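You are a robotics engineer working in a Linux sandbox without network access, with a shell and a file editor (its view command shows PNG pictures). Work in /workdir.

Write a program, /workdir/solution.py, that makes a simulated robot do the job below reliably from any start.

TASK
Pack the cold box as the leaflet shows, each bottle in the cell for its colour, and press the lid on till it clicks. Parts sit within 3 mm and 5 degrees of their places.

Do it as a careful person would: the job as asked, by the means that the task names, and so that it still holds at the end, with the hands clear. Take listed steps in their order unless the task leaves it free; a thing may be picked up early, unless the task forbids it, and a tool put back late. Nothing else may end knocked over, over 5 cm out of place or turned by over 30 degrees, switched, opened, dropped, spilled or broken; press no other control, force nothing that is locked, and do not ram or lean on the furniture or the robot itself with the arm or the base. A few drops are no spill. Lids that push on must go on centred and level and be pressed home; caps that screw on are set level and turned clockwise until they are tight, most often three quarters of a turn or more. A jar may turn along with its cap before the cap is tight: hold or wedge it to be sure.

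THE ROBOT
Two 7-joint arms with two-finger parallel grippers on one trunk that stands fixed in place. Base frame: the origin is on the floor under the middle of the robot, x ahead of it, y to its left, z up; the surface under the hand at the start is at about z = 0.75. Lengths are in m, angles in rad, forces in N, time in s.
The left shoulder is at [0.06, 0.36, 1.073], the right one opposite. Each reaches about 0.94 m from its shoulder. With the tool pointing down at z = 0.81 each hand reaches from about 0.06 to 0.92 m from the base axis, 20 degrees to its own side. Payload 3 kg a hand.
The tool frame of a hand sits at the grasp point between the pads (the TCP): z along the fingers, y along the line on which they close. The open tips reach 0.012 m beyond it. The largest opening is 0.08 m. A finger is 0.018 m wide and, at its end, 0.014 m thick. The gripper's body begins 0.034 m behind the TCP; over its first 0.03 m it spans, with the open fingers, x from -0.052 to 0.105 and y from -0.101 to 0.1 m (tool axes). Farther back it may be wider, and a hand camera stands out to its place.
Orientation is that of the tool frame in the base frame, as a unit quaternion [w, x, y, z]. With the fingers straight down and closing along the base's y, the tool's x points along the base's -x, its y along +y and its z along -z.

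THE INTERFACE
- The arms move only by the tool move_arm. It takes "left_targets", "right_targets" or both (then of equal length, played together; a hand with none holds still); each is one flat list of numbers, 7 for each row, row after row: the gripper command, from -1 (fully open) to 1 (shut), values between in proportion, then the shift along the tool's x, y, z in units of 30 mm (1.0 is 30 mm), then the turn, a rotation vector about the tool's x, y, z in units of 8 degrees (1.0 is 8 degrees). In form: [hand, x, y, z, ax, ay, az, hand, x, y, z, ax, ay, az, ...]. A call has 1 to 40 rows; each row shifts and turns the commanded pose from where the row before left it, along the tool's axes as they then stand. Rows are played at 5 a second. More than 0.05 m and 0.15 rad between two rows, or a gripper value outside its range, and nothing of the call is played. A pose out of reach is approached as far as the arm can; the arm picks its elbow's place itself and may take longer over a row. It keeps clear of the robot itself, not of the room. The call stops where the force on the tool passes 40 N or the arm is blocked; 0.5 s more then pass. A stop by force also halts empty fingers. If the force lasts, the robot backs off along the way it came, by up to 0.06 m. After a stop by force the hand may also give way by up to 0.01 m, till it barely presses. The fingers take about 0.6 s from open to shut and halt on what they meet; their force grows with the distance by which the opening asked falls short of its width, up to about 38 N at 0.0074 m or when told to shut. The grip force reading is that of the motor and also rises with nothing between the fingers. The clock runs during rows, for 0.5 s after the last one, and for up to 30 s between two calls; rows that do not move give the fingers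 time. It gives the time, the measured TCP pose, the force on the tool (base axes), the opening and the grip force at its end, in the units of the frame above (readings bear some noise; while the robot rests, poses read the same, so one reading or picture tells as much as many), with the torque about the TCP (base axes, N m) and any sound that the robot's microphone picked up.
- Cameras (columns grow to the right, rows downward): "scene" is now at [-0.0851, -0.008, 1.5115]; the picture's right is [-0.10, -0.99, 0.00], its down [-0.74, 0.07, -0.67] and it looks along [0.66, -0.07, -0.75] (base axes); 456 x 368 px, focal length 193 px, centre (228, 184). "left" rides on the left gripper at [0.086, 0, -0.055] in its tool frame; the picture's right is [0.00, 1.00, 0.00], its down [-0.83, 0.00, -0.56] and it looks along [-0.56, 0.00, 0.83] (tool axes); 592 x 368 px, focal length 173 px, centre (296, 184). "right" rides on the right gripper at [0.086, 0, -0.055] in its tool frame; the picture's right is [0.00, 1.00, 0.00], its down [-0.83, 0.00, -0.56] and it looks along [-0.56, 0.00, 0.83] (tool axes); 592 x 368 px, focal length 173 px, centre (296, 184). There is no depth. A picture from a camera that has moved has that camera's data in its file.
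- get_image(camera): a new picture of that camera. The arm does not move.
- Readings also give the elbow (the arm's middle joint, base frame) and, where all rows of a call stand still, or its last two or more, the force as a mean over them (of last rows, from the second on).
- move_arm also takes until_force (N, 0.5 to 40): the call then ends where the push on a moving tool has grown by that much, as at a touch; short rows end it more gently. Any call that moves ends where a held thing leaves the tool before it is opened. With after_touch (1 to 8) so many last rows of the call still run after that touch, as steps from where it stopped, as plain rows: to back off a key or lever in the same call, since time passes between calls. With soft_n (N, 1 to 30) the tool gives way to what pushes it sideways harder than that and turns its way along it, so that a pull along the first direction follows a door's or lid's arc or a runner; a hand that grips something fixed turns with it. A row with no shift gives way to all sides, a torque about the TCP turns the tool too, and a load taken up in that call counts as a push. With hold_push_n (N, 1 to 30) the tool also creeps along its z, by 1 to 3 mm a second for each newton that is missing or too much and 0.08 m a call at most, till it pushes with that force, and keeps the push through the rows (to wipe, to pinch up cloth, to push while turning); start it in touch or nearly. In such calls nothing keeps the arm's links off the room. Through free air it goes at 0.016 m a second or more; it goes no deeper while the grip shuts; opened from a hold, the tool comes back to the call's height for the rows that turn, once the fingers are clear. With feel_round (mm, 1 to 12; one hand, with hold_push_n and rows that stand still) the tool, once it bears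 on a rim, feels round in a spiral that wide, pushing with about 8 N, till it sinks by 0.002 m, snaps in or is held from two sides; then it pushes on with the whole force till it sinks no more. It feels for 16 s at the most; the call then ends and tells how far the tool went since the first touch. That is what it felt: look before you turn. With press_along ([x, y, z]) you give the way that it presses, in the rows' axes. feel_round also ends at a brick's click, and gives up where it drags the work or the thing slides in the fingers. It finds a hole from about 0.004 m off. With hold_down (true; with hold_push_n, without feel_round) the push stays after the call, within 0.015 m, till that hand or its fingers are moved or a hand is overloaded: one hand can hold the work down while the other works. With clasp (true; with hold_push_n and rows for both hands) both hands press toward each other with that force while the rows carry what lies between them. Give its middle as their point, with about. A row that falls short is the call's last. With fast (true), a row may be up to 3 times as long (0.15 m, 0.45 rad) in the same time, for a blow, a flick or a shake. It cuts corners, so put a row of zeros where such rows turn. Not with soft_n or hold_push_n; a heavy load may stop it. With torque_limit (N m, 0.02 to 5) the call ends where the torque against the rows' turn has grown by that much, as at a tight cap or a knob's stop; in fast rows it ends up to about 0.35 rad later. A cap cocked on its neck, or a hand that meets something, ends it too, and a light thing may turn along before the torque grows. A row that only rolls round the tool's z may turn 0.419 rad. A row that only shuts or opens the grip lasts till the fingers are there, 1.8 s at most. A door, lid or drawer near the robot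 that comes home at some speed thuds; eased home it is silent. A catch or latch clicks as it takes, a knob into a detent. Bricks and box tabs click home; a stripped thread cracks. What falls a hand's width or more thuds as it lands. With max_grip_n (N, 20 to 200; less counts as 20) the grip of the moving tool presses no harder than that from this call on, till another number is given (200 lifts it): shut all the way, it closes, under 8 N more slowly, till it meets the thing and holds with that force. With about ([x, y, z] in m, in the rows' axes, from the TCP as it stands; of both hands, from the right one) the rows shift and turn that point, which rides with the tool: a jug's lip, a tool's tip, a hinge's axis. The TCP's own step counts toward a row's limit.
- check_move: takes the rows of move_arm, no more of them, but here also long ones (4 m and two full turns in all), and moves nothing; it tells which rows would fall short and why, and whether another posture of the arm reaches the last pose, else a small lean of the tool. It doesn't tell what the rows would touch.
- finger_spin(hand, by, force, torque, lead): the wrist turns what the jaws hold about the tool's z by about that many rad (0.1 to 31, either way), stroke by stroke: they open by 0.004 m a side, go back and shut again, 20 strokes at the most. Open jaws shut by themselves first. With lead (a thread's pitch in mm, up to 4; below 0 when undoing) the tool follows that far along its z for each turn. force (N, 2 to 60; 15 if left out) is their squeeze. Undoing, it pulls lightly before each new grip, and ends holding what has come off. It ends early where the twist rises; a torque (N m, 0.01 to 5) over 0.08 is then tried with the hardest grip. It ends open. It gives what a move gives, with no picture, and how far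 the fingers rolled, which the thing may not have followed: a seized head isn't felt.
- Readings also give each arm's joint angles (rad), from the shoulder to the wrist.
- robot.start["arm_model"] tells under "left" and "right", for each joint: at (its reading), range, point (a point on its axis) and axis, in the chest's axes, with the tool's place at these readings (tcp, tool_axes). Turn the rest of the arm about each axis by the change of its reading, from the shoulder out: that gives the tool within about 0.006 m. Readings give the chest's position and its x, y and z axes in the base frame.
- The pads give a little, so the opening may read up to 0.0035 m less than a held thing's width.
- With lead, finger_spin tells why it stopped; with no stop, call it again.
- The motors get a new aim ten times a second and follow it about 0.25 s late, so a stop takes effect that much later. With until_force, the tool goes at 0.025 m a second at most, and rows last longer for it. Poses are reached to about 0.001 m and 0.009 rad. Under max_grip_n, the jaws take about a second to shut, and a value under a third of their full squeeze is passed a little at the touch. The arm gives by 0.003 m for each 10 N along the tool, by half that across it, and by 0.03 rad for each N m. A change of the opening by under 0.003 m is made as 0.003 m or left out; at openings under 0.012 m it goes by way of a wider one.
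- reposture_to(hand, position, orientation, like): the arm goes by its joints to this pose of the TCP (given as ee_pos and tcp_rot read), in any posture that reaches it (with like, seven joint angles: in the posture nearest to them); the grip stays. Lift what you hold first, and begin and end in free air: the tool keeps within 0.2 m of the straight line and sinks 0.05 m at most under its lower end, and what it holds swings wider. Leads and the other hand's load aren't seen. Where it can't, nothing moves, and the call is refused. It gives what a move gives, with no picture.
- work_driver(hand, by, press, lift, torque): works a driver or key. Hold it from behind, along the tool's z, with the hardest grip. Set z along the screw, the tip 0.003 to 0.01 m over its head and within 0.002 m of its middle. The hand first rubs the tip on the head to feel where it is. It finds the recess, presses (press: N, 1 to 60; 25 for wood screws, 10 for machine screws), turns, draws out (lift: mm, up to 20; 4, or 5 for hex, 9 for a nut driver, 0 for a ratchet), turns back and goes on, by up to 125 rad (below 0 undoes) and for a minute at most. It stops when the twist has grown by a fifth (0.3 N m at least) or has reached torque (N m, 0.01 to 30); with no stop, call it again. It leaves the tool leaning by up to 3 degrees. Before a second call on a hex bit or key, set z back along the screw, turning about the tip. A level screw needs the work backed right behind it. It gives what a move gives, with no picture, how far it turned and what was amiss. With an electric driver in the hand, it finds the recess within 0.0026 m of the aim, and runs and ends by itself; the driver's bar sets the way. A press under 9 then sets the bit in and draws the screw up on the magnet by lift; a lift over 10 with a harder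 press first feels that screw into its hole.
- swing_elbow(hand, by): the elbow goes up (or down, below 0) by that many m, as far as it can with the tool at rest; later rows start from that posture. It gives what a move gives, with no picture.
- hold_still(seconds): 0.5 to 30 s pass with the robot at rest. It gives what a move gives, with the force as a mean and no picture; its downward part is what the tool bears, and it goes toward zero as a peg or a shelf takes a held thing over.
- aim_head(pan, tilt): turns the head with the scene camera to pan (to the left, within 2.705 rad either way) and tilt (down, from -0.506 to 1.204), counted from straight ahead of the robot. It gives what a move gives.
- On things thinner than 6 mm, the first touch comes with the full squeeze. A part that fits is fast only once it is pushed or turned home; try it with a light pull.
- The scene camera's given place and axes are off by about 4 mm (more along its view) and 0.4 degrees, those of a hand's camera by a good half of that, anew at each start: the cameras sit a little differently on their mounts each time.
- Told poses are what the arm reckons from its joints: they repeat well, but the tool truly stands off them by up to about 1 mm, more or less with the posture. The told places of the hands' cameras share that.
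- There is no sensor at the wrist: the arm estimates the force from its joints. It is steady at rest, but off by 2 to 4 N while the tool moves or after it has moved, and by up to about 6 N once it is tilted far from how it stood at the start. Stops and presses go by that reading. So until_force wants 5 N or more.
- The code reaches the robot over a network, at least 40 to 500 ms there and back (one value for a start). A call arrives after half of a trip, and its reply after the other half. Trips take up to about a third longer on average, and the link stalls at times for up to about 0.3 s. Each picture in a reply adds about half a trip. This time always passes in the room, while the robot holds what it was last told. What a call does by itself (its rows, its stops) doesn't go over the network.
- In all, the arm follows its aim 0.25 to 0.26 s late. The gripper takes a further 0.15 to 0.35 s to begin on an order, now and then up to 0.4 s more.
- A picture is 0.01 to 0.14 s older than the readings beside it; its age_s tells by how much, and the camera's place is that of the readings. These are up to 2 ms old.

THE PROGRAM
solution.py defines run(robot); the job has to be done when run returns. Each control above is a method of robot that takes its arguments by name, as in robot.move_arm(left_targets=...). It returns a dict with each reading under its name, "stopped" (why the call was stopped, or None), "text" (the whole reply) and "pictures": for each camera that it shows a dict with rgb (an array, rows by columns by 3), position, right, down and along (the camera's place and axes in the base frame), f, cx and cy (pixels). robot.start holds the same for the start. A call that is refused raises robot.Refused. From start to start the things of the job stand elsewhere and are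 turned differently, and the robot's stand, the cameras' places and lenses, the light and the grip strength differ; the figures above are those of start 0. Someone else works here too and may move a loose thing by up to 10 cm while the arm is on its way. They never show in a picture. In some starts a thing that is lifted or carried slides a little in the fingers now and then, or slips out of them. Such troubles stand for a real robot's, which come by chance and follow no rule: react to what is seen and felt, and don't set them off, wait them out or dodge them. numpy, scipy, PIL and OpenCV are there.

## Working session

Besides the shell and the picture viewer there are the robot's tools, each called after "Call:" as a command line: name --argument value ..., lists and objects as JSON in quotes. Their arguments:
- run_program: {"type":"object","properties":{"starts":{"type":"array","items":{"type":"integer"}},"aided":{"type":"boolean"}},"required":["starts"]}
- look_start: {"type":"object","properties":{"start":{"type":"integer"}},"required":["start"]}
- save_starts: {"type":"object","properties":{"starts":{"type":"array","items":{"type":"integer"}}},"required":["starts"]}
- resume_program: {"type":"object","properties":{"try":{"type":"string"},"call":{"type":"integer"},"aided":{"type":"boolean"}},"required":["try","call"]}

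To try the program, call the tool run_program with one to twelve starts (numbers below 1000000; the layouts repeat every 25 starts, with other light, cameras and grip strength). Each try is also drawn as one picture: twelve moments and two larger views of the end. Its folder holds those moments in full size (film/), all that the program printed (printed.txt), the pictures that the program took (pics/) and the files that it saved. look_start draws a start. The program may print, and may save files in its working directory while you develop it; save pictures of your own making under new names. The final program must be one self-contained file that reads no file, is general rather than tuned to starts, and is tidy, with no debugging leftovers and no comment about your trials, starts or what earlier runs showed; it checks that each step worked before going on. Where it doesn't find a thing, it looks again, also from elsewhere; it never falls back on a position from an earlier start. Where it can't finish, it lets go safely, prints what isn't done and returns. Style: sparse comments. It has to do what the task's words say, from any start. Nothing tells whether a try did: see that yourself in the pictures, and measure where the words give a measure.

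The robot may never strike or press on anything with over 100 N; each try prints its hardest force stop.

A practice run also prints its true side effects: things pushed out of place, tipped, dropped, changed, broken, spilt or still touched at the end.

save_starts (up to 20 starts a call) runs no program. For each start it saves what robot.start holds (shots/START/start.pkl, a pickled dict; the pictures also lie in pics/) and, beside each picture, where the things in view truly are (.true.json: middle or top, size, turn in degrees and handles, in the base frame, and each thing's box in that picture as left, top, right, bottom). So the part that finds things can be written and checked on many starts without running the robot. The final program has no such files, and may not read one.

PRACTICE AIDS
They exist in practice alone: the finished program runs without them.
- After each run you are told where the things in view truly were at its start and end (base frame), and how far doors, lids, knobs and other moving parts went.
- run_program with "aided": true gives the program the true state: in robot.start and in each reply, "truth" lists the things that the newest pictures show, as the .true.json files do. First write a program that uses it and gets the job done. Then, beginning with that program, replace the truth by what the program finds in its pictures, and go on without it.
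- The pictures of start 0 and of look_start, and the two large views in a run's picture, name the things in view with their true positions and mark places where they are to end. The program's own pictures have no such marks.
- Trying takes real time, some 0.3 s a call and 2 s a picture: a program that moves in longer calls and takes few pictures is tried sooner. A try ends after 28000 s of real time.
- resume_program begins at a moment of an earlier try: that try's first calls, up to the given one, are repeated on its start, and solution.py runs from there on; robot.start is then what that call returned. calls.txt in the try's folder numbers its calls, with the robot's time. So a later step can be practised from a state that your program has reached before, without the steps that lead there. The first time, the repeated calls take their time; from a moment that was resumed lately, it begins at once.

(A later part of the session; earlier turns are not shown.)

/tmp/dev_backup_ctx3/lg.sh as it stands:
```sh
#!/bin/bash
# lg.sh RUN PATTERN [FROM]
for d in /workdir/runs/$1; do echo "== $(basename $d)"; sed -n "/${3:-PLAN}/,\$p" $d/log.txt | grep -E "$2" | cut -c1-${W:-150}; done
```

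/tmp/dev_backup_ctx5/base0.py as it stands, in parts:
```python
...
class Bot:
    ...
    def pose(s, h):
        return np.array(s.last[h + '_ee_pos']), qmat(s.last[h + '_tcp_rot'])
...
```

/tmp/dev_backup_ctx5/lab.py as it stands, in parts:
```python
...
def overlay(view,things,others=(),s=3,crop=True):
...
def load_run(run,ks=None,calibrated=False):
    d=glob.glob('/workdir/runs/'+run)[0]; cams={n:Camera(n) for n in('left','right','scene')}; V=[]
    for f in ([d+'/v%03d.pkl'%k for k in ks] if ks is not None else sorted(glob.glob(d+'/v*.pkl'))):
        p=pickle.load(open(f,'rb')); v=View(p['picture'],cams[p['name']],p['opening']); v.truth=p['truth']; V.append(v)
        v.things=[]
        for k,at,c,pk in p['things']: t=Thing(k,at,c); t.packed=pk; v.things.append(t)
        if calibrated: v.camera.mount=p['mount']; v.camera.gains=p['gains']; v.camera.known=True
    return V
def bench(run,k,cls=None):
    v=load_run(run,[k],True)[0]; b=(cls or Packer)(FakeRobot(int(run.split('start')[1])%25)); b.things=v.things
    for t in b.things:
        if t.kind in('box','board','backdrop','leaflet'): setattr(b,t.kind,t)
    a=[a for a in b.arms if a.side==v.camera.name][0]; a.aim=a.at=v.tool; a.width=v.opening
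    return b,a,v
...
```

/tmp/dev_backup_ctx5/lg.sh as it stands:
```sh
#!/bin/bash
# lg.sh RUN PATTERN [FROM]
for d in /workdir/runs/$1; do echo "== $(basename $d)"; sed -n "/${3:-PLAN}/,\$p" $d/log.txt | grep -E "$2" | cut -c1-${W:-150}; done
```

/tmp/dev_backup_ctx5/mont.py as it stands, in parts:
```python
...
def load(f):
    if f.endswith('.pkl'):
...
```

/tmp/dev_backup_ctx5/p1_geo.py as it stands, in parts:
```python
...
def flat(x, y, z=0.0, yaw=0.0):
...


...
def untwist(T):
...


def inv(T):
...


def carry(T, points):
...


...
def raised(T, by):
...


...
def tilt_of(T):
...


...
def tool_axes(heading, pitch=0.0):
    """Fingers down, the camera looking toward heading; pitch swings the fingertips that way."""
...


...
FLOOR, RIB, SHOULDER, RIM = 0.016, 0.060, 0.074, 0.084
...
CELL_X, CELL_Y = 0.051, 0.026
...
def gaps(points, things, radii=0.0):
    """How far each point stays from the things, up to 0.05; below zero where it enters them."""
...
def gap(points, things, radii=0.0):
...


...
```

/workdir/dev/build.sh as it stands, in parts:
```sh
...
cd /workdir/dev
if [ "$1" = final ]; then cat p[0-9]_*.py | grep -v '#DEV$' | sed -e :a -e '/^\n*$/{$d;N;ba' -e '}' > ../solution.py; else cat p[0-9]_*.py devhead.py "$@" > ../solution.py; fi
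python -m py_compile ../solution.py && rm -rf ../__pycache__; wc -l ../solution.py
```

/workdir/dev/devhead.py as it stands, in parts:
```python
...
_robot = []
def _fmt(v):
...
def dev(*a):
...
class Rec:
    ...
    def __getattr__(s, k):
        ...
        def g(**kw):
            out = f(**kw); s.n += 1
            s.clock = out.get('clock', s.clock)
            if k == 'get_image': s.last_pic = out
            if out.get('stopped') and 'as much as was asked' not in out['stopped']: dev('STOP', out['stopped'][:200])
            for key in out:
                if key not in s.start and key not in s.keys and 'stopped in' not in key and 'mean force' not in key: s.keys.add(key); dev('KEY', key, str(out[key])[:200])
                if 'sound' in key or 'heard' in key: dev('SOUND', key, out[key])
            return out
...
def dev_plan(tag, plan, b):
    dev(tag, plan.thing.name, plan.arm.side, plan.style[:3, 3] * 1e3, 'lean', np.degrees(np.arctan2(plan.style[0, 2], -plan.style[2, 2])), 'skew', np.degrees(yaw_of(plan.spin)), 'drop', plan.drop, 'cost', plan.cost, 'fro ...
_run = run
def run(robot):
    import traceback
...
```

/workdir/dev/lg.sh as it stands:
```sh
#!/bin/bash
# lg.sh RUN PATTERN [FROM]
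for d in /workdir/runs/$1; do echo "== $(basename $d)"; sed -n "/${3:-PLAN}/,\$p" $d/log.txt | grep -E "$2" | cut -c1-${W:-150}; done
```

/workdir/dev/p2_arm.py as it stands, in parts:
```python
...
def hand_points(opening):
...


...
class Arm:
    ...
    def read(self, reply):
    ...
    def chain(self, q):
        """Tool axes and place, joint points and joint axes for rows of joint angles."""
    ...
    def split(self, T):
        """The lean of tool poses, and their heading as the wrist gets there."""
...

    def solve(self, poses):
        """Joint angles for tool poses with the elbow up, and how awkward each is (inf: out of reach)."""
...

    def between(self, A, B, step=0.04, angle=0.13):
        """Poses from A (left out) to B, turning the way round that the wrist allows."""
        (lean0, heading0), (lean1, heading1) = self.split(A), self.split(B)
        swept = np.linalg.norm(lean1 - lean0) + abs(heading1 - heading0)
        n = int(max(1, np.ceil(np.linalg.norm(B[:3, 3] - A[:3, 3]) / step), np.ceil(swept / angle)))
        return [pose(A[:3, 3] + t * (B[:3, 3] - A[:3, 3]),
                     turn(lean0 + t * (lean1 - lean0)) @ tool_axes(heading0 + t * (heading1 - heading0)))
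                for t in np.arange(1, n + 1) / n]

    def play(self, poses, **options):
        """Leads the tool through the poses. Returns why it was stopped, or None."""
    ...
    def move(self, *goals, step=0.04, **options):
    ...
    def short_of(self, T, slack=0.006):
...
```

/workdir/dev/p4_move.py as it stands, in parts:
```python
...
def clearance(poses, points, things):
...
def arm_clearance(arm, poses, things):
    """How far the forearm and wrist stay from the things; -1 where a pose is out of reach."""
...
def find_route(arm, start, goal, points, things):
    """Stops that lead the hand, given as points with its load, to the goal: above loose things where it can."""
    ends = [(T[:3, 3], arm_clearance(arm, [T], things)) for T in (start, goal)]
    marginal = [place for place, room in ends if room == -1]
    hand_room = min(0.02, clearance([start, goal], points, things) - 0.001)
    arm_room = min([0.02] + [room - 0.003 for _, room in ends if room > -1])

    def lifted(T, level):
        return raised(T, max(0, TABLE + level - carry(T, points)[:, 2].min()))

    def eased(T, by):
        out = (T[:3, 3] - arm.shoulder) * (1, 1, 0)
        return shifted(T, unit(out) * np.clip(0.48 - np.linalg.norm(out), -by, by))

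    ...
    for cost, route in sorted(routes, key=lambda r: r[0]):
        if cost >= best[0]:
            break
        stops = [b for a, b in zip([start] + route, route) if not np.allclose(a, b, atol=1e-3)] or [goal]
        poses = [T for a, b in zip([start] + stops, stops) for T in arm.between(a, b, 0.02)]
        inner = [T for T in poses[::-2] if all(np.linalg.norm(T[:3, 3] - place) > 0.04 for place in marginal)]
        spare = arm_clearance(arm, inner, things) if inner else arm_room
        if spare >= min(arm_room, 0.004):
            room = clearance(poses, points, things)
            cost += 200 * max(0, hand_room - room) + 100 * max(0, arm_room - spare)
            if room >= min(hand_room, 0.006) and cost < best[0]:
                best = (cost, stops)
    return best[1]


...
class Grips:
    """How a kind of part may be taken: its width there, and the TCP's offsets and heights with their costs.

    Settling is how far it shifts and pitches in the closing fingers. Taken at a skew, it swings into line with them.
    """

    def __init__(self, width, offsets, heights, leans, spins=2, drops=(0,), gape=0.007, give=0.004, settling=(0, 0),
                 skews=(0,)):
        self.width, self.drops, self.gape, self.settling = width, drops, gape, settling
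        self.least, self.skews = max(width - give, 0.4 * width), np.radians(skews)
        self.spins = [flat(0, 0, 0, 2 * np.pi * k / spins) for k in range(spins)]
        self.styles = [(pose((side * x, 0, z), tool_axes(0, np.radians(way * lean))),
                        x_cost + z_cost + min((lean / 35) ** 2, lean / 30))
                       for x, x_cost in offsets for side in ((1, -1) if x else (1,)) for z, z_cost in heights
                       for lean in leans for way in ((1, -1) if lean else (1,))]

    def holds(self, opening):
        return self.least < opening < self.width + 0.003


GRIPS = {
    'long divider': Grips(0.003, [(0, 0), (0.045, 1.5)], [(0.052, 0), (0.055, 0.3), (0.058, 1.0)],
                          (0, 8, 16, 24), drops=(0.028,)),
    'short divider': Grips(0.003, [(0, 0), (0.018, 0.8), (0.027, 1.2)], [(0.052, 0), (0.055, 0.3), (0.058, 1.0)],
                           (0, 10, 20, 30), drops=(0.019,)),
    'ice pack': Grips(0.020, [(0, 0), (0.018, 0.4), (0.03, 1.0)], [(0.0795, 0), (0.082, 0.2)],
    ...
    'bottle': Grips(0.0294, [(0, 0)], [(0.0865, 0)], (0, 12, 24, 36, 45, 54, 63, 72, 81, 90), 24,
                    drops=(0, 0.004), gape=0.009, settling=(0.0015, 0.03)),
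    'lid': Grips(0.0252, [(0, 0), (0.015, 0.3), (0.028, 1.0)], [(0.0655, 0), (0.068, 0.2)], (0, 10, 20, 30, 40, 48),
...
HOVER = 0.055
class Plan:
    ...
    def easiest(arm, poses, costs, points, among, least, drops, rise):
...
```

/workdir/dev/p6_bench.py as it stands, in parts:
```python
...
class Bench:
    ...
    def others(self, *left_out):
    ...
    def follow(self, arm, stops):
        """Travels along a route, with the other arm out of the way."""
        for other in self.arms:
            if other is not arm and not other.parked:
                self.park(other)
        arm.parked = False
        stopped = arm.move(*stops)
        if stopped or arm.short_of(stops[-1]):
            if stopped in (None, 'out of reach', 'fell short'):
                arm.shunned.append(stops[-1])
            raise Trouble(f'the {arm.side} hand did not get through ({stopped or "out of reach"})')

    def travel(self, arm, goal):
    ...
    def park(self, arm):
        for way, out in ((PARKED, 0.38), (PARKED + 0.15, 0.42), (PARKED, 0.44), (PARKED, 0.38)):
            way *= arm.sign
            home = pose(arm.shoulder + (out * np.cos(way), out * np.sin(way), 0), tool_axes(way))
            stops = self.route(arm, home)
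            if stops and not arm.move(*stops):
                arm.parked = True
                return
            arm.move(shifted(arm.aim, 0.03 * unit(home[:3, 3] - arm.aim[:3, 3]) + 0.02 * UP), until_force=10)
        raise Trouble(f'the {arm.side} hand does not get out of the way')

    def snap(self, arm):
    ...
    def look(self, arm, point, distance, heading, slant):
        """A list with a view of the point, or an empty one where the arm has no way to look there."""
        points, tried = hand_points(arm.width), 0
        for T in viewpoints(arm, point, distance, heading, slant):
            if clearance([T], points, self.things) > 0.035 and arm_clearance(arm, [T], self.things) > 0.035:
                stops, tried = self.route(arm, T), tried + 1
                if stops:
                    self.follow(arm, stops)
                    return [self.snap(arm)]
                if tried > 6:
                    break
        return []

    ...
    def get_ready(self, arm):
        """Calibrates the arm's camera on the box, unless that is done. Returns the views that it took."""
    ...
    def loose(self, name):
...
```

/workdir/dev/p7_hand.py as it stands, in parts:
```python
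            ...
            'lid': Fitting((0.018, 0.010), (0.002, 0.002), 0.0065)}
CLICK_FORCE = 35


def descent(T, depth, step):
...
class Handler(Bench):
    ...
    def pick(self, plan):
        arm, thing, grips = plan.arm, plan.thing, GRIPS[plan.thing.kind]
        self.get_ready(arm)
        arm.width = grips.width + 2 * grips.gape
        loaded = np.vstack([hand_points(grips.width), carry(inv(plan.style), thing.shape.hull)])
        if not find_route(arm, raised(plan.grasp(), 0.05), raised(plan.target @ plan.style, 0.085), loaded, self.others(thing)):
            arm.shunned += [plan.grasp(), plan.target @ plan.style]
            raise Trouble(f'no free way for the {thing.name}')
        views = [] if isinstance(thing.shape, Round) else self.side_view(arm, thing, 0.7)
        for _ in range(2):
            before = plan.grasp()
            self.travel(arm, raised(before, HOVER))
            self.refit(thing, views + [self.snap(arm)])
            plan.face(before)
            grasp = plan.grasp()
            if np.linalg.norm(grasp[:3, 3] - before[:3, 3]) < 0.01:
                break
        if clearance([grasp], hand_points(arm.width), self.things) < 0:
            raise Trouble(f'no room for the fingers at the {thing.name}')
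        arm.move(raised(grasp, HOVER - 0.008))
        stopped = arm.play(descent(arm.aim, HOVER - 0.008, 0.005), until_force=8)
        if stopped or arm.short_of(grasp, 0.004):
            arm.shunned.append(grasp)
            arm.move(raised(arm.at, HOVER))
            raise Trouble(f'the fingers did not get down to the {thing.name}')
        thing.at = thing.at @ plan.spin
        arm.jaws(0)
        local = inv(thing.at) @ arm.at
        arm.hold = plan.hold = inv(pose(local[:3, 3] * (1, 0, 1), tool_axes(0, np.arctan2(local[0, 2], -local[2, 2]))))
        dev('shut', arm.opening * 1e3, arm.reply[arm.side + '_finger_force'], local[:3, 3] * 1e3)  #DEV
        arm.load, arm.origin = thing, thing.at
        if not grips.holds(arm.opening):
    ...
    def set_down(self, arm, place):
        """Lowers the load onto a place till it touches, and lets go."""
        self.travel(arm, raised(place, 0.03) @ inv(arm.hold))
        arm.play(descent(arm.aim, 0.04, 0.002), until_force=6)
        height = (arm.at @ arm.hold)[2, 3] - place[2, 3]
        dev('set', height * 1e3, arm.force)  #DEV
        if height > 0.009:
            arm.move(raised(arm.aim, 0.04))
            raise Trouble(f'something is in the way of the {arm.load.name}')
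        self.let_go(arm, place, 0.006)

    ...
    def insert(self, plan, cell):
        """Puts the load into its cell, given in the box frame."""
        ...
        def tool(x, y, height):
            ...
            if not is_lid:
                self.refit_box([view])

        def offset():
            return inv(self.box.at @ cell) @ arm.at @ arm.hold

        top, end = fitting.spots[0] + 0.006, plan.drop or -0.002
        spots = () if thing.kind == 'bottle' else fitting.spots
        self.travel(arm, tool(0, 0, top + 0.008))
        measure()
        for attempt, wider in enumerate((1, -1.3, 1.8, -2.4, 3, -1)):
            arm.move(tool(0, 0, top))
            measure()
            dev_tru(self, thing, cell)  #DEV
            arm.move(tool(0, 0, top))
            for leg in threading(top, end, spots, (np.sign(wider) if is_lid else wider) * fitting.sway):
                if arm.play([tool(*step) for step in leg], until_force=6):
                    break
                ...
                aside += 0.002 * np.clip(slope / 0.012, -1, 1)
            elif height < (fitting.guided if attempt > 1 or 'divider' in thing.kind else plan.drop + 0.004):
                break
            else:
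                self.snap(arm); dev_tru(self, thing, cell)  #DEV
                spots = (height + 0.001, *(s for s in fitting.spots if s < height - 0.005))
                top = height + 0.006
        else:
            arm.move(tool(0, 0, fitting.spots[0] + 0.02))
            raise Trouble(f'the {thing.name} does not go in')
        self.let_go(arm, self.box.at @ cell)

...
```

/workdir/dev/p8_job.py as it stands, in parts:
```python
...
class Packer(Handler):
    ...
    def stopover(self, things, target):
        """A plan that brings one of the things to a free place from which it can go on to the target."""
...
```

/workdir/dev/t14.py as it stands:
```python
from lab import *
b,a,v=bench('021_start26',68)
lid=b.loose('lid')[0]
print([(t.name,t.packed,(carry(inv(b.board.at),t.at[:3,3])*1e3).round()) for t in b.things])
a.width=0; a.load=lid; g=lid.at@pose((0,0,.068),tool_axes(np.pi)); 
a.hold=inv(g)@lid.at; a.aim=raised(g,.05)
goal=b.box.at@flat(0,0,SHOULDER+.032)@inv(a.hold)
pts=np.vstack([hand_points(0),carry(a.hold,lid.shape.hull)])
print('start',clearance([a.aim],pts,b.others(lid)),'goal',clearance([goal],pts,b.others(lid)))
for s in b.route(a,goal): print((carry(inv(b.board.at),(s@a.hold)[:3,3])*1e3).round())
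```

```bash
cd /workdir/dev; cat t10.py; for s in 31 33; do W=190 ./lg.sh "021_start$s" 'PLAN|STAGE|TROUBLE|bottle (pink|green|yellow)' 'PLAN .* bottle\|STAGE' | head -16; done; W=190 ./lg.sh 021_start29 'PLAN|STAGE|TROUBLE|refit' 'PLAN .* bottle\|STAGE' | head -24
```

```text
from lab import *
import lab; lab.VERB=False
b,a,v=bench('015_start39',54)
t=b.loose('yellow bottle')[0]
g=GRIPS['bottle']; styles=np.array([s for s,_ in g.styles]); spins=np.array(g.spins)
wide=hand_points(g.width+2*g.gape)
picks=(t.at@spins)[None]@styles[:,None]
arm=b.arms[1]
print(arm.range)
for i,s in enumerate(styles):
    lean=np.degrees(np.arctan2(s[0,2],-s[2,2]))
    for k in (0,12):
        T=picks[i][k]
        if clearance([T],wide,b.things)>0.001:
            q,c=arm.solve([raised(T,h) for h in (0,.05,.09,.15)])
            print('%.0f'%lean,k,c.round(1),q[0].round(1),q[2].round(1))
== 021_start31
323.1 #161 v44 PLAN pink bottle right [0.0 0.0 86.5] lean 12 skew -150 drop 0 cost 0.396 from [275.3 40.6 -0.0] tilt 0.344 to [-51.2 26.8 16.2]
347.9 #176 v48 PLAN yellow bottle right [0.0 0.0 86.5] lean 0 skew 150 drop 0 cost 0.0424 from [200.4 40.1 -0.1] tilt 0.267 to [1.1 27.3 16.1]
373.4 #191 v52 PLAN green bottle right [0.0 0.0 86.5] lean 0 skew 150 drop 0 cost 0.000324 from [178.8 -48.2 -0.1] tilt 0.389 to [51.8 27.2 15.7]
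396.6 #206 v56 PLAN yellow bottle left [0.0 0.0 86.5] lean 12 skew 75 drop 0 cost 0.151 from [379.4 -71.9 -0.2] tilt 0.148 to [-50.3 -24.9 15.9]
428.2 #222 v60 TROUBLE no grip on the green bottle
445.5 #231 v64 bottle pink 0.781 0.846 [277.2 -28.5 45.6] 0.0688
445.5 #231 v64 bottle green 0.743 0.756 [238.9 143.2 33.0] 50.3
445.5 #231 v64 TROUBLE no grip on the green bottle
457.1 #239 v68 bottle pink 0.792 0.845 [277.0 -28.7 45.5] 0.39
457.1 #239 v68 bottle green 0.744 0.779 [239.1 143.1 33.2] 50.4
457.1 #239 v68 TROUBLE no grip on the green bottle
468.6 #247 v72 bottle pink 0.791 0.848 [276.9 -28.6 45.6] 0.183
468.6 #247 v72 bottle green 0.755 0.749 [239.1 143.0 33.4] 50.1
468.6 #247 v72 TROUBLE no grip on the green bottle
479.8 #255 v76 bottle pink 0.794 0.85 [277.1 -28.4 45.5] 0.14
== 021_start33
334.2 #159 v44 PLAN pink bottle left [0.0 0.0 86.5] lean 12 skew 90 drop 0 cost 0.119 from [294.5 30.9 0.3] tilt 0.434 to [-51.1 24.9 16.2]
368.6 #175 v48 STAGE yellow bottle left [0.0 0.0 86.5] lean -90 skew 180 drop 0 cost 4.31 from [422.3 -54.8 13.0] tilt 90.6 to [350.0 -55.0 0.0]
407.3 #188 v50 PLAN yellow bottle left [0.0 0.0 86.5] lean 0 skew 120 drop 0 cost 0.0104 from [350.0 -55.0 0.0] tilt 0.0248 to [0.1 24.9 16.2]
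437.4 #203 v54 PLAN green bottle right [0.0 0.0 86.5] lean 0 skew 165 drop 0 cost 0.00136 from [287.9 -57.6 0.2] tilt 0.623 to [51.3 25.3 16.2]
470.2 #219 v58 TROUBLE no grip on the yellow bottle
485.1 #227 v62 bottle pink 0.809 0.846 [364.1 60.8 46.0] 0.139
485.1 #227 v62 bottle green 0.781 0.861 [441.4 47.7 36.6] 0.372
485.1 #227 v62 bottle yellow 0.469 0.812 [203.6 130.3 33.7] 50.5
485.1 #227 v62 TROUBLE no grip on the yellow bottle
498.9 #235 v66 bottle pink 0.807 0.858 [364.4 60.6 45.9] 0.36
498.9 #235 v66 bottle green 0.788 0.849 [441.6 47.7 36.6] 0.41
498.9 #235 v66 bottle yellow 0.465 0.806 [203.7 130.6 33.8] 49.7
498.9 #235 v66 TROUBLE no grip on the yellow bottle
512.7 #243 v70 bottle pink 0.795 0.859 [364.4 60.9 45.6] 0.256
512.7 #243 v70 bottle green 0.788 0.824 [441.9 47.9 36.3] 0.653
== 021_start29
332.5 #151 v41 PLAN pink bottle left [0.0 0.0 86.5] lean 0 skew 75 drop 0 cost 0.000646 from [264.7 74.6 -0.3] tilt 0.751 to [-50.4 25.1 15.1]
336.5 #153 v42 refit pink bottle [90.2] 108 [0.2 -0.0 -0.1 -7.3 -2.5 -0.0] 58 58.1 1
358.9 #166 v45 PLAN yellow bottle left [0.0 0.0 86.5] lean 0 skew 90 drop 0 cost 0.0225 from [200.4 40.9 -0.1] tilt 0.426 to [1.0 25.4 16.0]
361.9 #168 v46 refit yellow bottle [87.7] 108 [-0.1 0.1 0.0 -12.1 -1.1 0.0] 60.9 60 1
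384.7 #181 v49 PLAN green bottle left [0.0 0.0 86.5] lean 36 skew 0 drop 0 cost 1.73 from [412.6 52.2 12.4] tilt 90.4 to [51.4 25.5 15.5]
392.1 #183 v50 refit green bottle [85.1] 127 [0.6 0.3 -0.5 0.4 25.9 -0.0] 57 58.1 1
416.7 #196 v53 STAGE green bottle left [0.0 0.0 86.5] lean 63 skew 0 drop 0 cost 2.78 from [407.1 -97.7 13.3] tilt 90.7 to [315.0 -55.0 -0.0]
424.0 #198 v54 refit green bottle [80.9] 133 [-0.1 -0.0 0.3 -4.5 17.5 0.0] 51.1 49.4 1
446.5 #208 v55 PLAN yellow bottle left [0.0 0.0 86.5] lean 24 skew 0 drop 0 cost 0.872 from [411.2 -37.7 12.7] tilt 90.6 to [-49.9 -26.4 16.0]
453.8 #210 v56 refit yellow bottle [86.0] 120 [1.0 0.5 -0.1 -2.8 3.5 0.0] 67.9 72.6 1
459.4 #213 v56 TROUBLE the fingers did not get down to the yellow bottle
472.2 #221 v60 STAGE yellow bottle left [0.0 0.0 86.5] lean 54 skew 0 drop 0 cost 2.57 from [411.2 -37.8 13.0] tilt 90.8 to [350.0 50.0 0.0]
481.4 #223 v61 refit yellow bottle [86.8] 134 [0.6 0.3 0.3 -1.4 25.5 0.0] 71.2 70.8 1
504.5 #233 v62 PLAN yellow bottle left [0.0 0.0 86.5] lean 0 skew -165 drop 0 cost 0.017 from [350.0 50.0 0.0] tilt 0.0303 to [-49.9 -26.4 16.0]
512.7 #235 v63 refit yellow bottle [84.2] 107 [0.4 0.2 -0.2 -5.8 2.6 -0.0] 55.2 55 1
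536.0 #248 v66 PLAN green bottle left [0.0 0.0 86.5] lean -12 skew 60 drop 0 cost 0.124 from [315.6 -55.8 -0.1] tilt 0.336 to [0.9 -26.6 15.9]
539.4 #250 v67 refit green bottle [86.5] 99 [-0.1 0.4 0.1 -5.0 -7.1 -0.0] 49.6 49.4 1
563.0 #263 v70 PLAN pink bottle left [0.0 0.0 86.5] lean -12 skew 45 drop 0 cost 0.358 from [375.2 -206.0 0.1] tilt 0.123 to [51.4 -26.2 16.0]
567.4 #265 v71 refit pink bottle [76.7] 100 [-0.1 0.2 0.2 -5.6 7.9 -0.0] 42.6 44.3 1
592.1 #278 v74 PLAN lid left [0.0 0.0 68.0] lean 0 skew 0 drop 0 cost 0.279 from [-316.3 -48.2 -0.1] tilt 0.0876 to [0.5 -0.6 74.0]
603.0 #284 v77 refit lid [93.5 95.9] 545 [-0.1 -0.2 0.8 1.2 3.6 1.7] 343 344 1
614.7 #289 v77 TROUBLE the left hand did not get through (stopped in row 16 (left hand): the force on the tool passed its limit at 42 N (the readings are from after the stop); the commanded 
655.0 #307 v84 refit lid [43.8] 252 [2.7 -0.6 -0.1 2.5 -9.8 4.2] 22.5 28 1
```

```bash
cd /workdir/dev; cat > t10.py <<'E'
from lab import *
import lab; lab.VERB=False
b,a,v=bench(sys.argv[1],int(sys.argv[2]))
t=[x for x in b.loose('bottle') if tilt_of(x.at)>.3][0]
print(t.name,(inv(b.board.at)@t.at).round(3),(inv(b.board.at)@b.leaflet.at).round(3))
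g=GRIPS['bottle']; styles=np.array([s for s,_ in g.styles]); spins=np.array(g.spins)
wide=hand_points(g.width+2*g.gape)
picks=(t.at@spins)[None]@styles[:,None]
print('bottle gap',{o.name:round(gap(carry(t.at,t.shape.hull),[o])*1e3,1) for o in b.others(t)})
for i,s in enumerate(styles):
    lean=np.degrees(np.arctan2(s[0,2],-s[2,2]))
    for k in (0,12):
        T=picks[i][k]
        if T[2,2]>0.05: continue
        c={o.name:round(clearance([T],wide,[o])*1e3,1) for o in b.things}; c={k:v for k,v in c.items() if v<8}
        print('%.0f'%lean,k,'tilt %.0f'%np.degrees(np.arccos(-T[2,2])),c,[(round(arm.solve([T])[1][0],1),round(arm_clearance(arm,[T,raised(T,HOVER)],b.things),3)) for arm in b.arms])
E
python t10.py 021_start31 66 | sed 's/np.float64//g'; python - <<'E'
import sys; sys.path.insert(0,'/workdir/dev')
from lab import *
V=load_run('021_start31',[61,62,63,64],True); th=load_run('021_start31',[66],True)[0].things
ims=[overlay(v,[t for t in th if t.kind=='bottle' and tilt_of(t.at)>.3],th,s=2,crop=False) for v in V]
cv2.imwrite('/workdir/v/a.png',np.vstack([np.hstack(ims[:2]),np.hstack(ims[2:])])[::1,::1])
E
```

```text
green bottle [[ 0.039 -0.998  0.046  0.237]
 [ 0.638  0.06   0.768  0.108]
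 [-0.769 -0.001  0.639  0.004]
 [ 0.     0.     0.     1.   ]] [[ 1.     0.007  0.002  0.355]
 [-0.007  0.999 -0.037  0.245]
 [-0.002  0.037  0.999 -0.003]
 [ 0.     0.     0.     1.   ]]
bottle gap {'box': (50.0), 'board': (-1.8), 'backdrop': (50.0), 'long divider': (50.0), 'short divider': (50.0), 'ice pack': (50.0), 'logger': (50.0), 'leaflet': (-1.3), 'pink bottle': (50.0), 'green bottle': (50.0), 'yellow bottle': (50.0), 'lid': (50.0)}
0 0 tilt 50 {'leaflet': (-18.4)} [((inf), -1), ((inf), -1)]
0 12 tilt 50 {'leaflet': (-49.3)} [((inf), -1), ((inf), -1)]
12 0 tilt 38 {'backdrop': (7.5), 'leaflet': (-11.8)} [((inf), -1), ((0.0), (-0.057))]
12 12 tilt 62 {'board': (-8.4), 'leaflet': (-42.6)} [((inf), -1), ((inf), -1)]
-12 0 tilt 62 {'leaflet': (-39.6)} [((inf), -1), ((inf), -1)]
-12 12 tilt 38 {'backdrop': (7.5), 'leaflet': (-49.8)} [((inf), -1), ((0.2), (-0.057))]
24 0 tilt 26 {'backdrop': (6.7), 'leaflet': (-10.0)} [((inf), -1), ((0.0), (-0.02))]
24 12 tilt 74 {'board': (-23.5), 'leaflet': (-45.5)} [((inf), -1), ((inf), -1)]
-24 0 tilt 74 {'leaflet': (-45.5)} [((inf), -1), ((inf), -1)]
-24 12 tilt 26 {'backdrop': (6.7), 'leaflet': (-48.2)} [((inf), -1), ((0.2), (-0.02))]
36 0 tilt 14 {'backdrop': (5.9), 'leaflet': (-1.2)} [((inf), -1), ((0.0), (0.007))]
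36 12 tilt 86 {'board': (-34.6), 'leaflet': (-49.3)} [((inf), -1), ((inf), -1)]
-36 0 tilt 86 {'leaflet': (-49.3)} [((inf), -1), ((inf), -1)]
-36 12 tilt 14 {'backdrop': (5.9), 'leaflet': (-42.8)} [((inf), -1), ((0.2), (0.007))]
45 0 tilt 5 {'backdrop': (5.3), 'leaflet': (-0.9)} [((inf), -1), ((0.0), (0.027))]
-45 12 tilt 5 {'backdrop': (5.3), 'leaflet': (-33.2)} [((inf), -1), ((0.2), (0.027))]
54 0 tilt 4 {'backdrop': (4.7), 'leaflet': (-1.7)} [((inf), -1), ((0.0), (0.03))]
-54 12 tilt 4 {'backdrop': (4.7), 'leaflet': (-16.8)} [((inf), -1), ((0.2), (0.03))]
63 0 tilt 13 {'backdrop': (4.6), 'leaflet': (-2.2)} [((inf), -1), ((0.1), (0.044))]
-63 12 tilt 13 {'backdrop': (4.6), 'leaflet': (-8.3)} [((inf), -1), ((0.1), (0.044))]
72 0 tilt 22 {'backdrop': (4.7), 'leaflet': (-2.3)} [((inf), -1), ((0.2), (0.05))]
-72 12 tilt 22 {'backdrop': (4.7), 'leaflet': (-9.8)} [((inf), -1), ((0.2), (0.05))]
81 0 tilt 31 {'backdrop': (4.7), 'leaflet': (-2.1)} [((inf), -1), ((0.4), (0.05))]
-81 12 tilt 31 {'backdrop': (4.7), 'leaflet': (-2.1)} [((inf), -1), ((0.2), (0.05))]
90 0 tilt 40 {'backdrop': (5.2), 'leaflet': (-1.5)} [((inf), -1), ((inf), -1)]
-90 12 tilt 40 {'backdrop': (5.2), 'leaflet': (-1.5)} [((inf), -1), ((0.3), (0.034))]
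```

View /workdir/v/a.png

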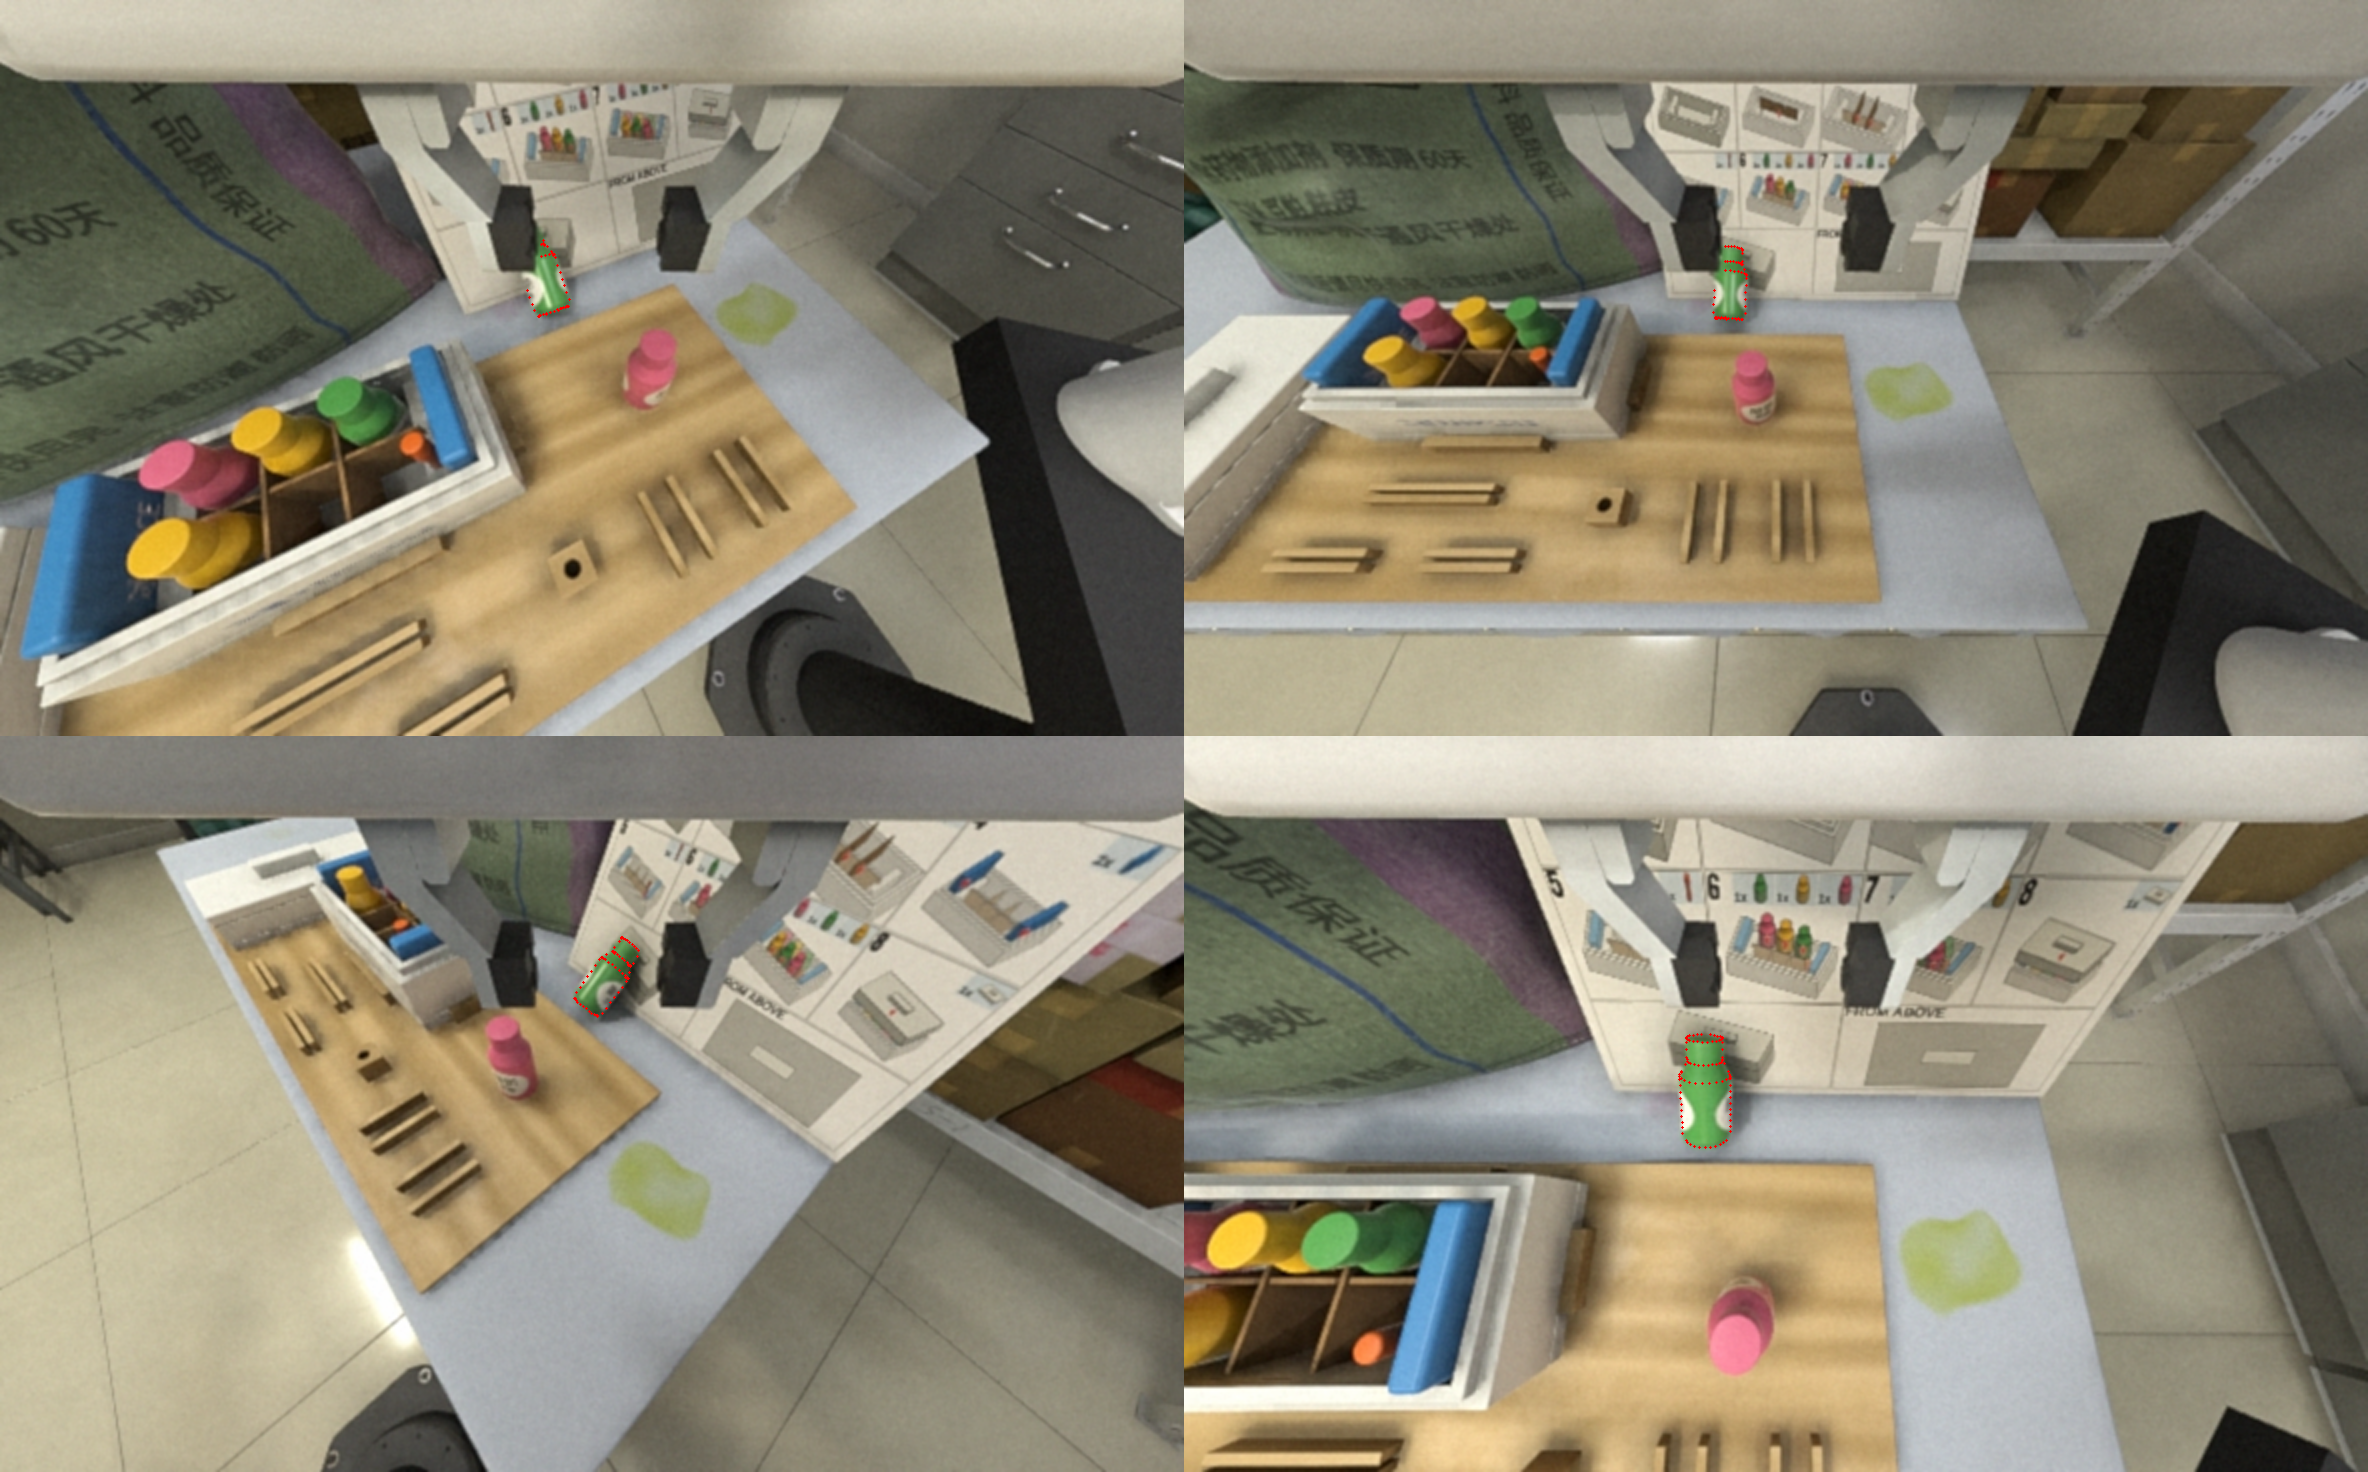

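```bash
cd /workdir/runs; grep -H "not where it was" */log.txt | grep -v 021_start29 | cut -c1-120 | head; cd ../dev; python - <<'E'
import re
def sub(f,a,b,n=1):
    s=open(f).read(); assert s.count(a)>=1,(f,a); open(f,'w').write(s.replace(a,b) if n==0 else s.replace(a,b,n))
# shallower grips
sub('p4_move.py','''    Settling is how far it shifts and pitches in the closing fingers. Taken at a skew, it swings into line with them.
    """
''','''    Settling is how far it shifts and pitches in the closing fingers. Taken at a skew, it swings into line with them.
    Where the fingers come from the side, they may stay back a little.
    """
''')
sub('p4_move.py','''                 skews=(0,)):''','''                 skews=(0,), backs=()):''')
sub('p4_move.py','''        self.styles = [(pose((side * x, 0, z), tool_axes(0, np.radians(way * lean))),
                        x_cost + z_cost + min((lean / 35) ** 2, lean / 30))
                       for x, x_cost in offsets for side in ((1, -1) if x else (1,)) for z, z_cost in heights
                       for lean in leans for way in ((1, -1) if lean else (1,))]
''','''        self.styles = [(pose((side * x, 0, z), tool_axes(0, np.radians(way * lean))) @ pose((0, 0, -back)),
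                        x_cost + z_cost + min((lean / 35) ** 2, lean / 30) + (back / 0.007) ** 2)
                       for x, x_cost in offsets for side in ((1, -1) if x else (1,)) for z, z_cost in heights
                       for lean in leans for way in ((1, -1) if lean else (1,))
                       for back in ((0, *backs) if lean > 30 else (0,))]
''')
sub('p4_move.py','''drops=(0, 0.004), gape=0.009, settling=(0.0015, 0.03)),''','''drops=(0, 0.004), gape=0.009, settling=(0.0015, 0.03), backs=(0.004, 0.007)),''')
# routes
sub('p4_move.py','''    hand_room = min(0.02, clearance([start, goal], points, things) - 0.001)
''','''    end_rooms = [(T, clearance([T], points, things) - 0.001) for T in (start, goal)]
''')
sub('p4_move.py','''    def lifted(T, level):''','''    def room_due(T):
        """Close by an end, and straight over it, the hand may be as near to things as it is there."""
        return min(0.02, *(room + max(0, np.abs(T - end)[:2].max() - 0.01) / 3 for end, room in end_rooms))

    def lifted(T, level):''')
sub('p4_move.py','''            room = clearance(poses, points, things)
            cost += 200 * max(0, hand_room - room) + 100 * max(0, arm_room - spare)
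            if room >= min(hand_room, 0.006) and cost < best[0]:
''','''            rooms = gaps(np.vstack([carry(T, points) for T in poses]), things).reshape(len(poses), -1).min(1)
            due = np.array([room_due(T) for T in poses])
            cost += 200 * max(0, *(due - rooms)) + 100 * max(0, arm_room - spare)
            if (rooms >= np.minimum(due, 0.006)).all() and cost < best[0]:
''')
# posture
sub('p2_arm.py','''    def between(self, A, B''','''    def is_contorted(self):
        """Whether the joints have strayed far from the posture that solve() reckons with."""
        q = self.solve([self.at])[0][0]
        planned, real = self.chain(np.array([q, self.joints]))[2][:, 3]
        return np.linalg.norm(planned - real) > 0.15 or np.abs(q - self.joints)[[2, 4]].max() > 1.3

    def straighten(self):
        x, y, z, w = Rotation.from_matrix(self.aim[:3, :3]).as_quat().tolist()
        try:
            self.read(self.robot.reposture_to(hand=self.side, position=self.aim[:3, 3].tolist(), orientation=[w, x, y, z],
                                              like=self.solve([self.aim])[0][0].tolist()))
        except self.robot.Refused:
            self.read(self.robot.swing_elbow(hand=self.side, by=0.3))
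        self.aim, self.samples = self.at, 1
        dev('STRAIGHTENED', self.side, self.joints * 10)  #DEV

    def between(self, A, B''')
sub('p6_bench.py','''                arm.parked = True
                return
''','''                arm.parked = True
                if arm.is_contorted():
                    arm.straighten()
                return
''')
sub('p6_bench.py','''        stopped = arm.move(*stops)
        if stopped or''','''        stopped = arm.move(*stops)
        dev_joints(arm)  #DEV
        if stopped or''')
sub('p6_bench.py','''        points, tried = hand_points(arm.width), 0
''','''        if arm.is_contorted():
            self.park(arm)
        points, tried = hand_points(arm.width), 0
''')
sub('p7_hand.py','''        self.get_ready(arm)
        arm.width = grips.width + 2 * grips.gape
''','''        self.get_ready(arm)
        if arm.is_contorted():
            self.park(arm)
        arm.width = grips.width + 2 * grips.gape
''')
sub('p7_hand.py','''        stopped = arm.play(descent(arm.aim, HOVER - 0.008, 0.005), until_force=8)
        if stopped or arm.short_of(grasp, 0.004):
''','''        arm.play(descent(arm.aim, HOVER - 0.008, 0.005), until_force=8)
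        if arm.reply['stopped'] or arm.short_of(grasp, 0.002): dev('DESC', untwist(inv(grasp) @ arm.at) * 1e3, arm.force, arm.reply['stopped']); self.snap(arm)  #DEV
        if arm.short_of(grasp, 0.005):
''')
sub('p7_hand.py','''        self.travel(arm, tool(0, 0, top + 0.008))
''','''        self.travel(arm, tool(0, 0, OVER_CAPS if is_lid else top + 0.008))
''')
sub('p7_hand.py','''            arm.move(tool(0, 0, fitting.spots[0] + 0.02))
''','''            arm.move(tool(0, 0, OVER_CAPS if is_lid else fitting.spots[0] + 0.02))
''')
sub('p7_hand.py','''CLICK_FORCE = 35
''','''CLICK_FORCE = 35
OVER_CAPS = 0.058  # the height over its seat at which the lid clears the packed bottles
''')
sub('p7_hand.py','''        if height > 0.009:''','''        if height > (0.02 if arm.load.kind == 'lid' else 0.009):''')
s=open('devhead.py').read()
s=s.replace("_run = run\n","""def dev_joints(arm):
    q = arm.solve([arm.at])[0][0]; a, b = arm.chain(np.array([q, arm.joints]))[2][:, 3]
    with open('joints.txt', 'a') as f: f.write('%s %d %.0f %.0f %s %s\\n' % (arm.side[0], _robot[0].n, np.linalg.norm(a - b) * 1e3, np.degrees(np.arccos(-arm.at[2, 2])), _fmt(arm.joints), _fmt(q)))
_run = run
""")
s=s.replace("            for key in out:\n","            if 'out of reach' in out.get('text', ''): dev('REACH', [l for l in out['text'].split('\\n') if 'out of reach' in l or ('joint angles' in l)])\n            for key in out:\n")
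open('devhead.py','w').write(s)
E
./build.sh; python t14.py; cat > t15.py <<'E'
from lab import *
import lab; lab.VERB=False
for run,k in (('021_start31',66),('021_start33',66),('021_start25',53)):
    b,a,v=bench(run,k)
    t=[x for x in b.loose('bottle') if .3<tilt_of(x.at)<1.2][-1]; t0=time.time()
    p=b.easiest([t],[(b.box.at@flat(0,-CELL_Y,FLOOR),0)]); p and dev_plan('direct',p,b)
    p=b.stopover([t],b.box.at@flat(0,-CELL_Y,FLOOR)); p and dev_plan('stop',p,b); print(time.time()-t0)
E
python t15.py
```

```text
015_start33/log.txt:474.4 #218 v61 TROUBLE the yellow bottle is not where it was
1967 ../solution.py
[('box', False, array([ 0., -0.,  0.])), ('board', False, array([-0.,  0.,  0.])), ('backdrop', False, array([-0.,  0.,  0.])), ('long divider', True, array([-0., -0., 17.])), ('short divider', True, array([-24.,   0.,  16.])), ('short divider', True, array([24., -1., 16.])), ('ice pack', True, array([107.,  -0.,  16.])), ('ice pack', True, array([-107.,   -1.,   16.])), ('logger', True, array([ 86., -27.,  16.])), ('leaflet', False, array([349., 229.,  -4.])), ('pink bottle', True, array([ 51., -26.,  16.])), ('green bottle', True, array([51., 26., 16.])), ('yellow bottle', True, array([-0., 26., 16.])), ('pink bottle', True, array([-51.,  25.,  16.])), ('green bottle', True, array([  0., -26.,  16.])), ('yellow bottle', True, array([-50., -26.,  16.])), ('lid', False, array([-332.,  -76.,    0.]))]
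start 0.04940060124598433 goal -0.0022124245297421297
[-332.  -76.  142.]
[  0.  -1. 141.]
[  0.  -1. 106.]
direct green bottle right [-5.  0. 91.] lean 45 cost 3.6 [ -0. -25.  16.]
stop green bottle right [-5.  0. 91.] lean 45 cost 3.3 [210.  50.   0.]
4.173949956893921
direct yellow bottle right [ 7.  0. 86.] lean -90 cost 5.7 [  0. -27.  16.]
stop yellow bottle right [ 7.  0. 86.] lean -90 cost 5.3 [280. -20.  -0.]
5.626584529876709
direct yellow bottle right [ 0.  0. 86.] lean 36 cost 1.3 [ -1. -28.  16.]
stop yellow bottle right [ 0.  0. 86.] lean 36 cost 1.5 [245.  50.   0.]
4.68352198600769
```

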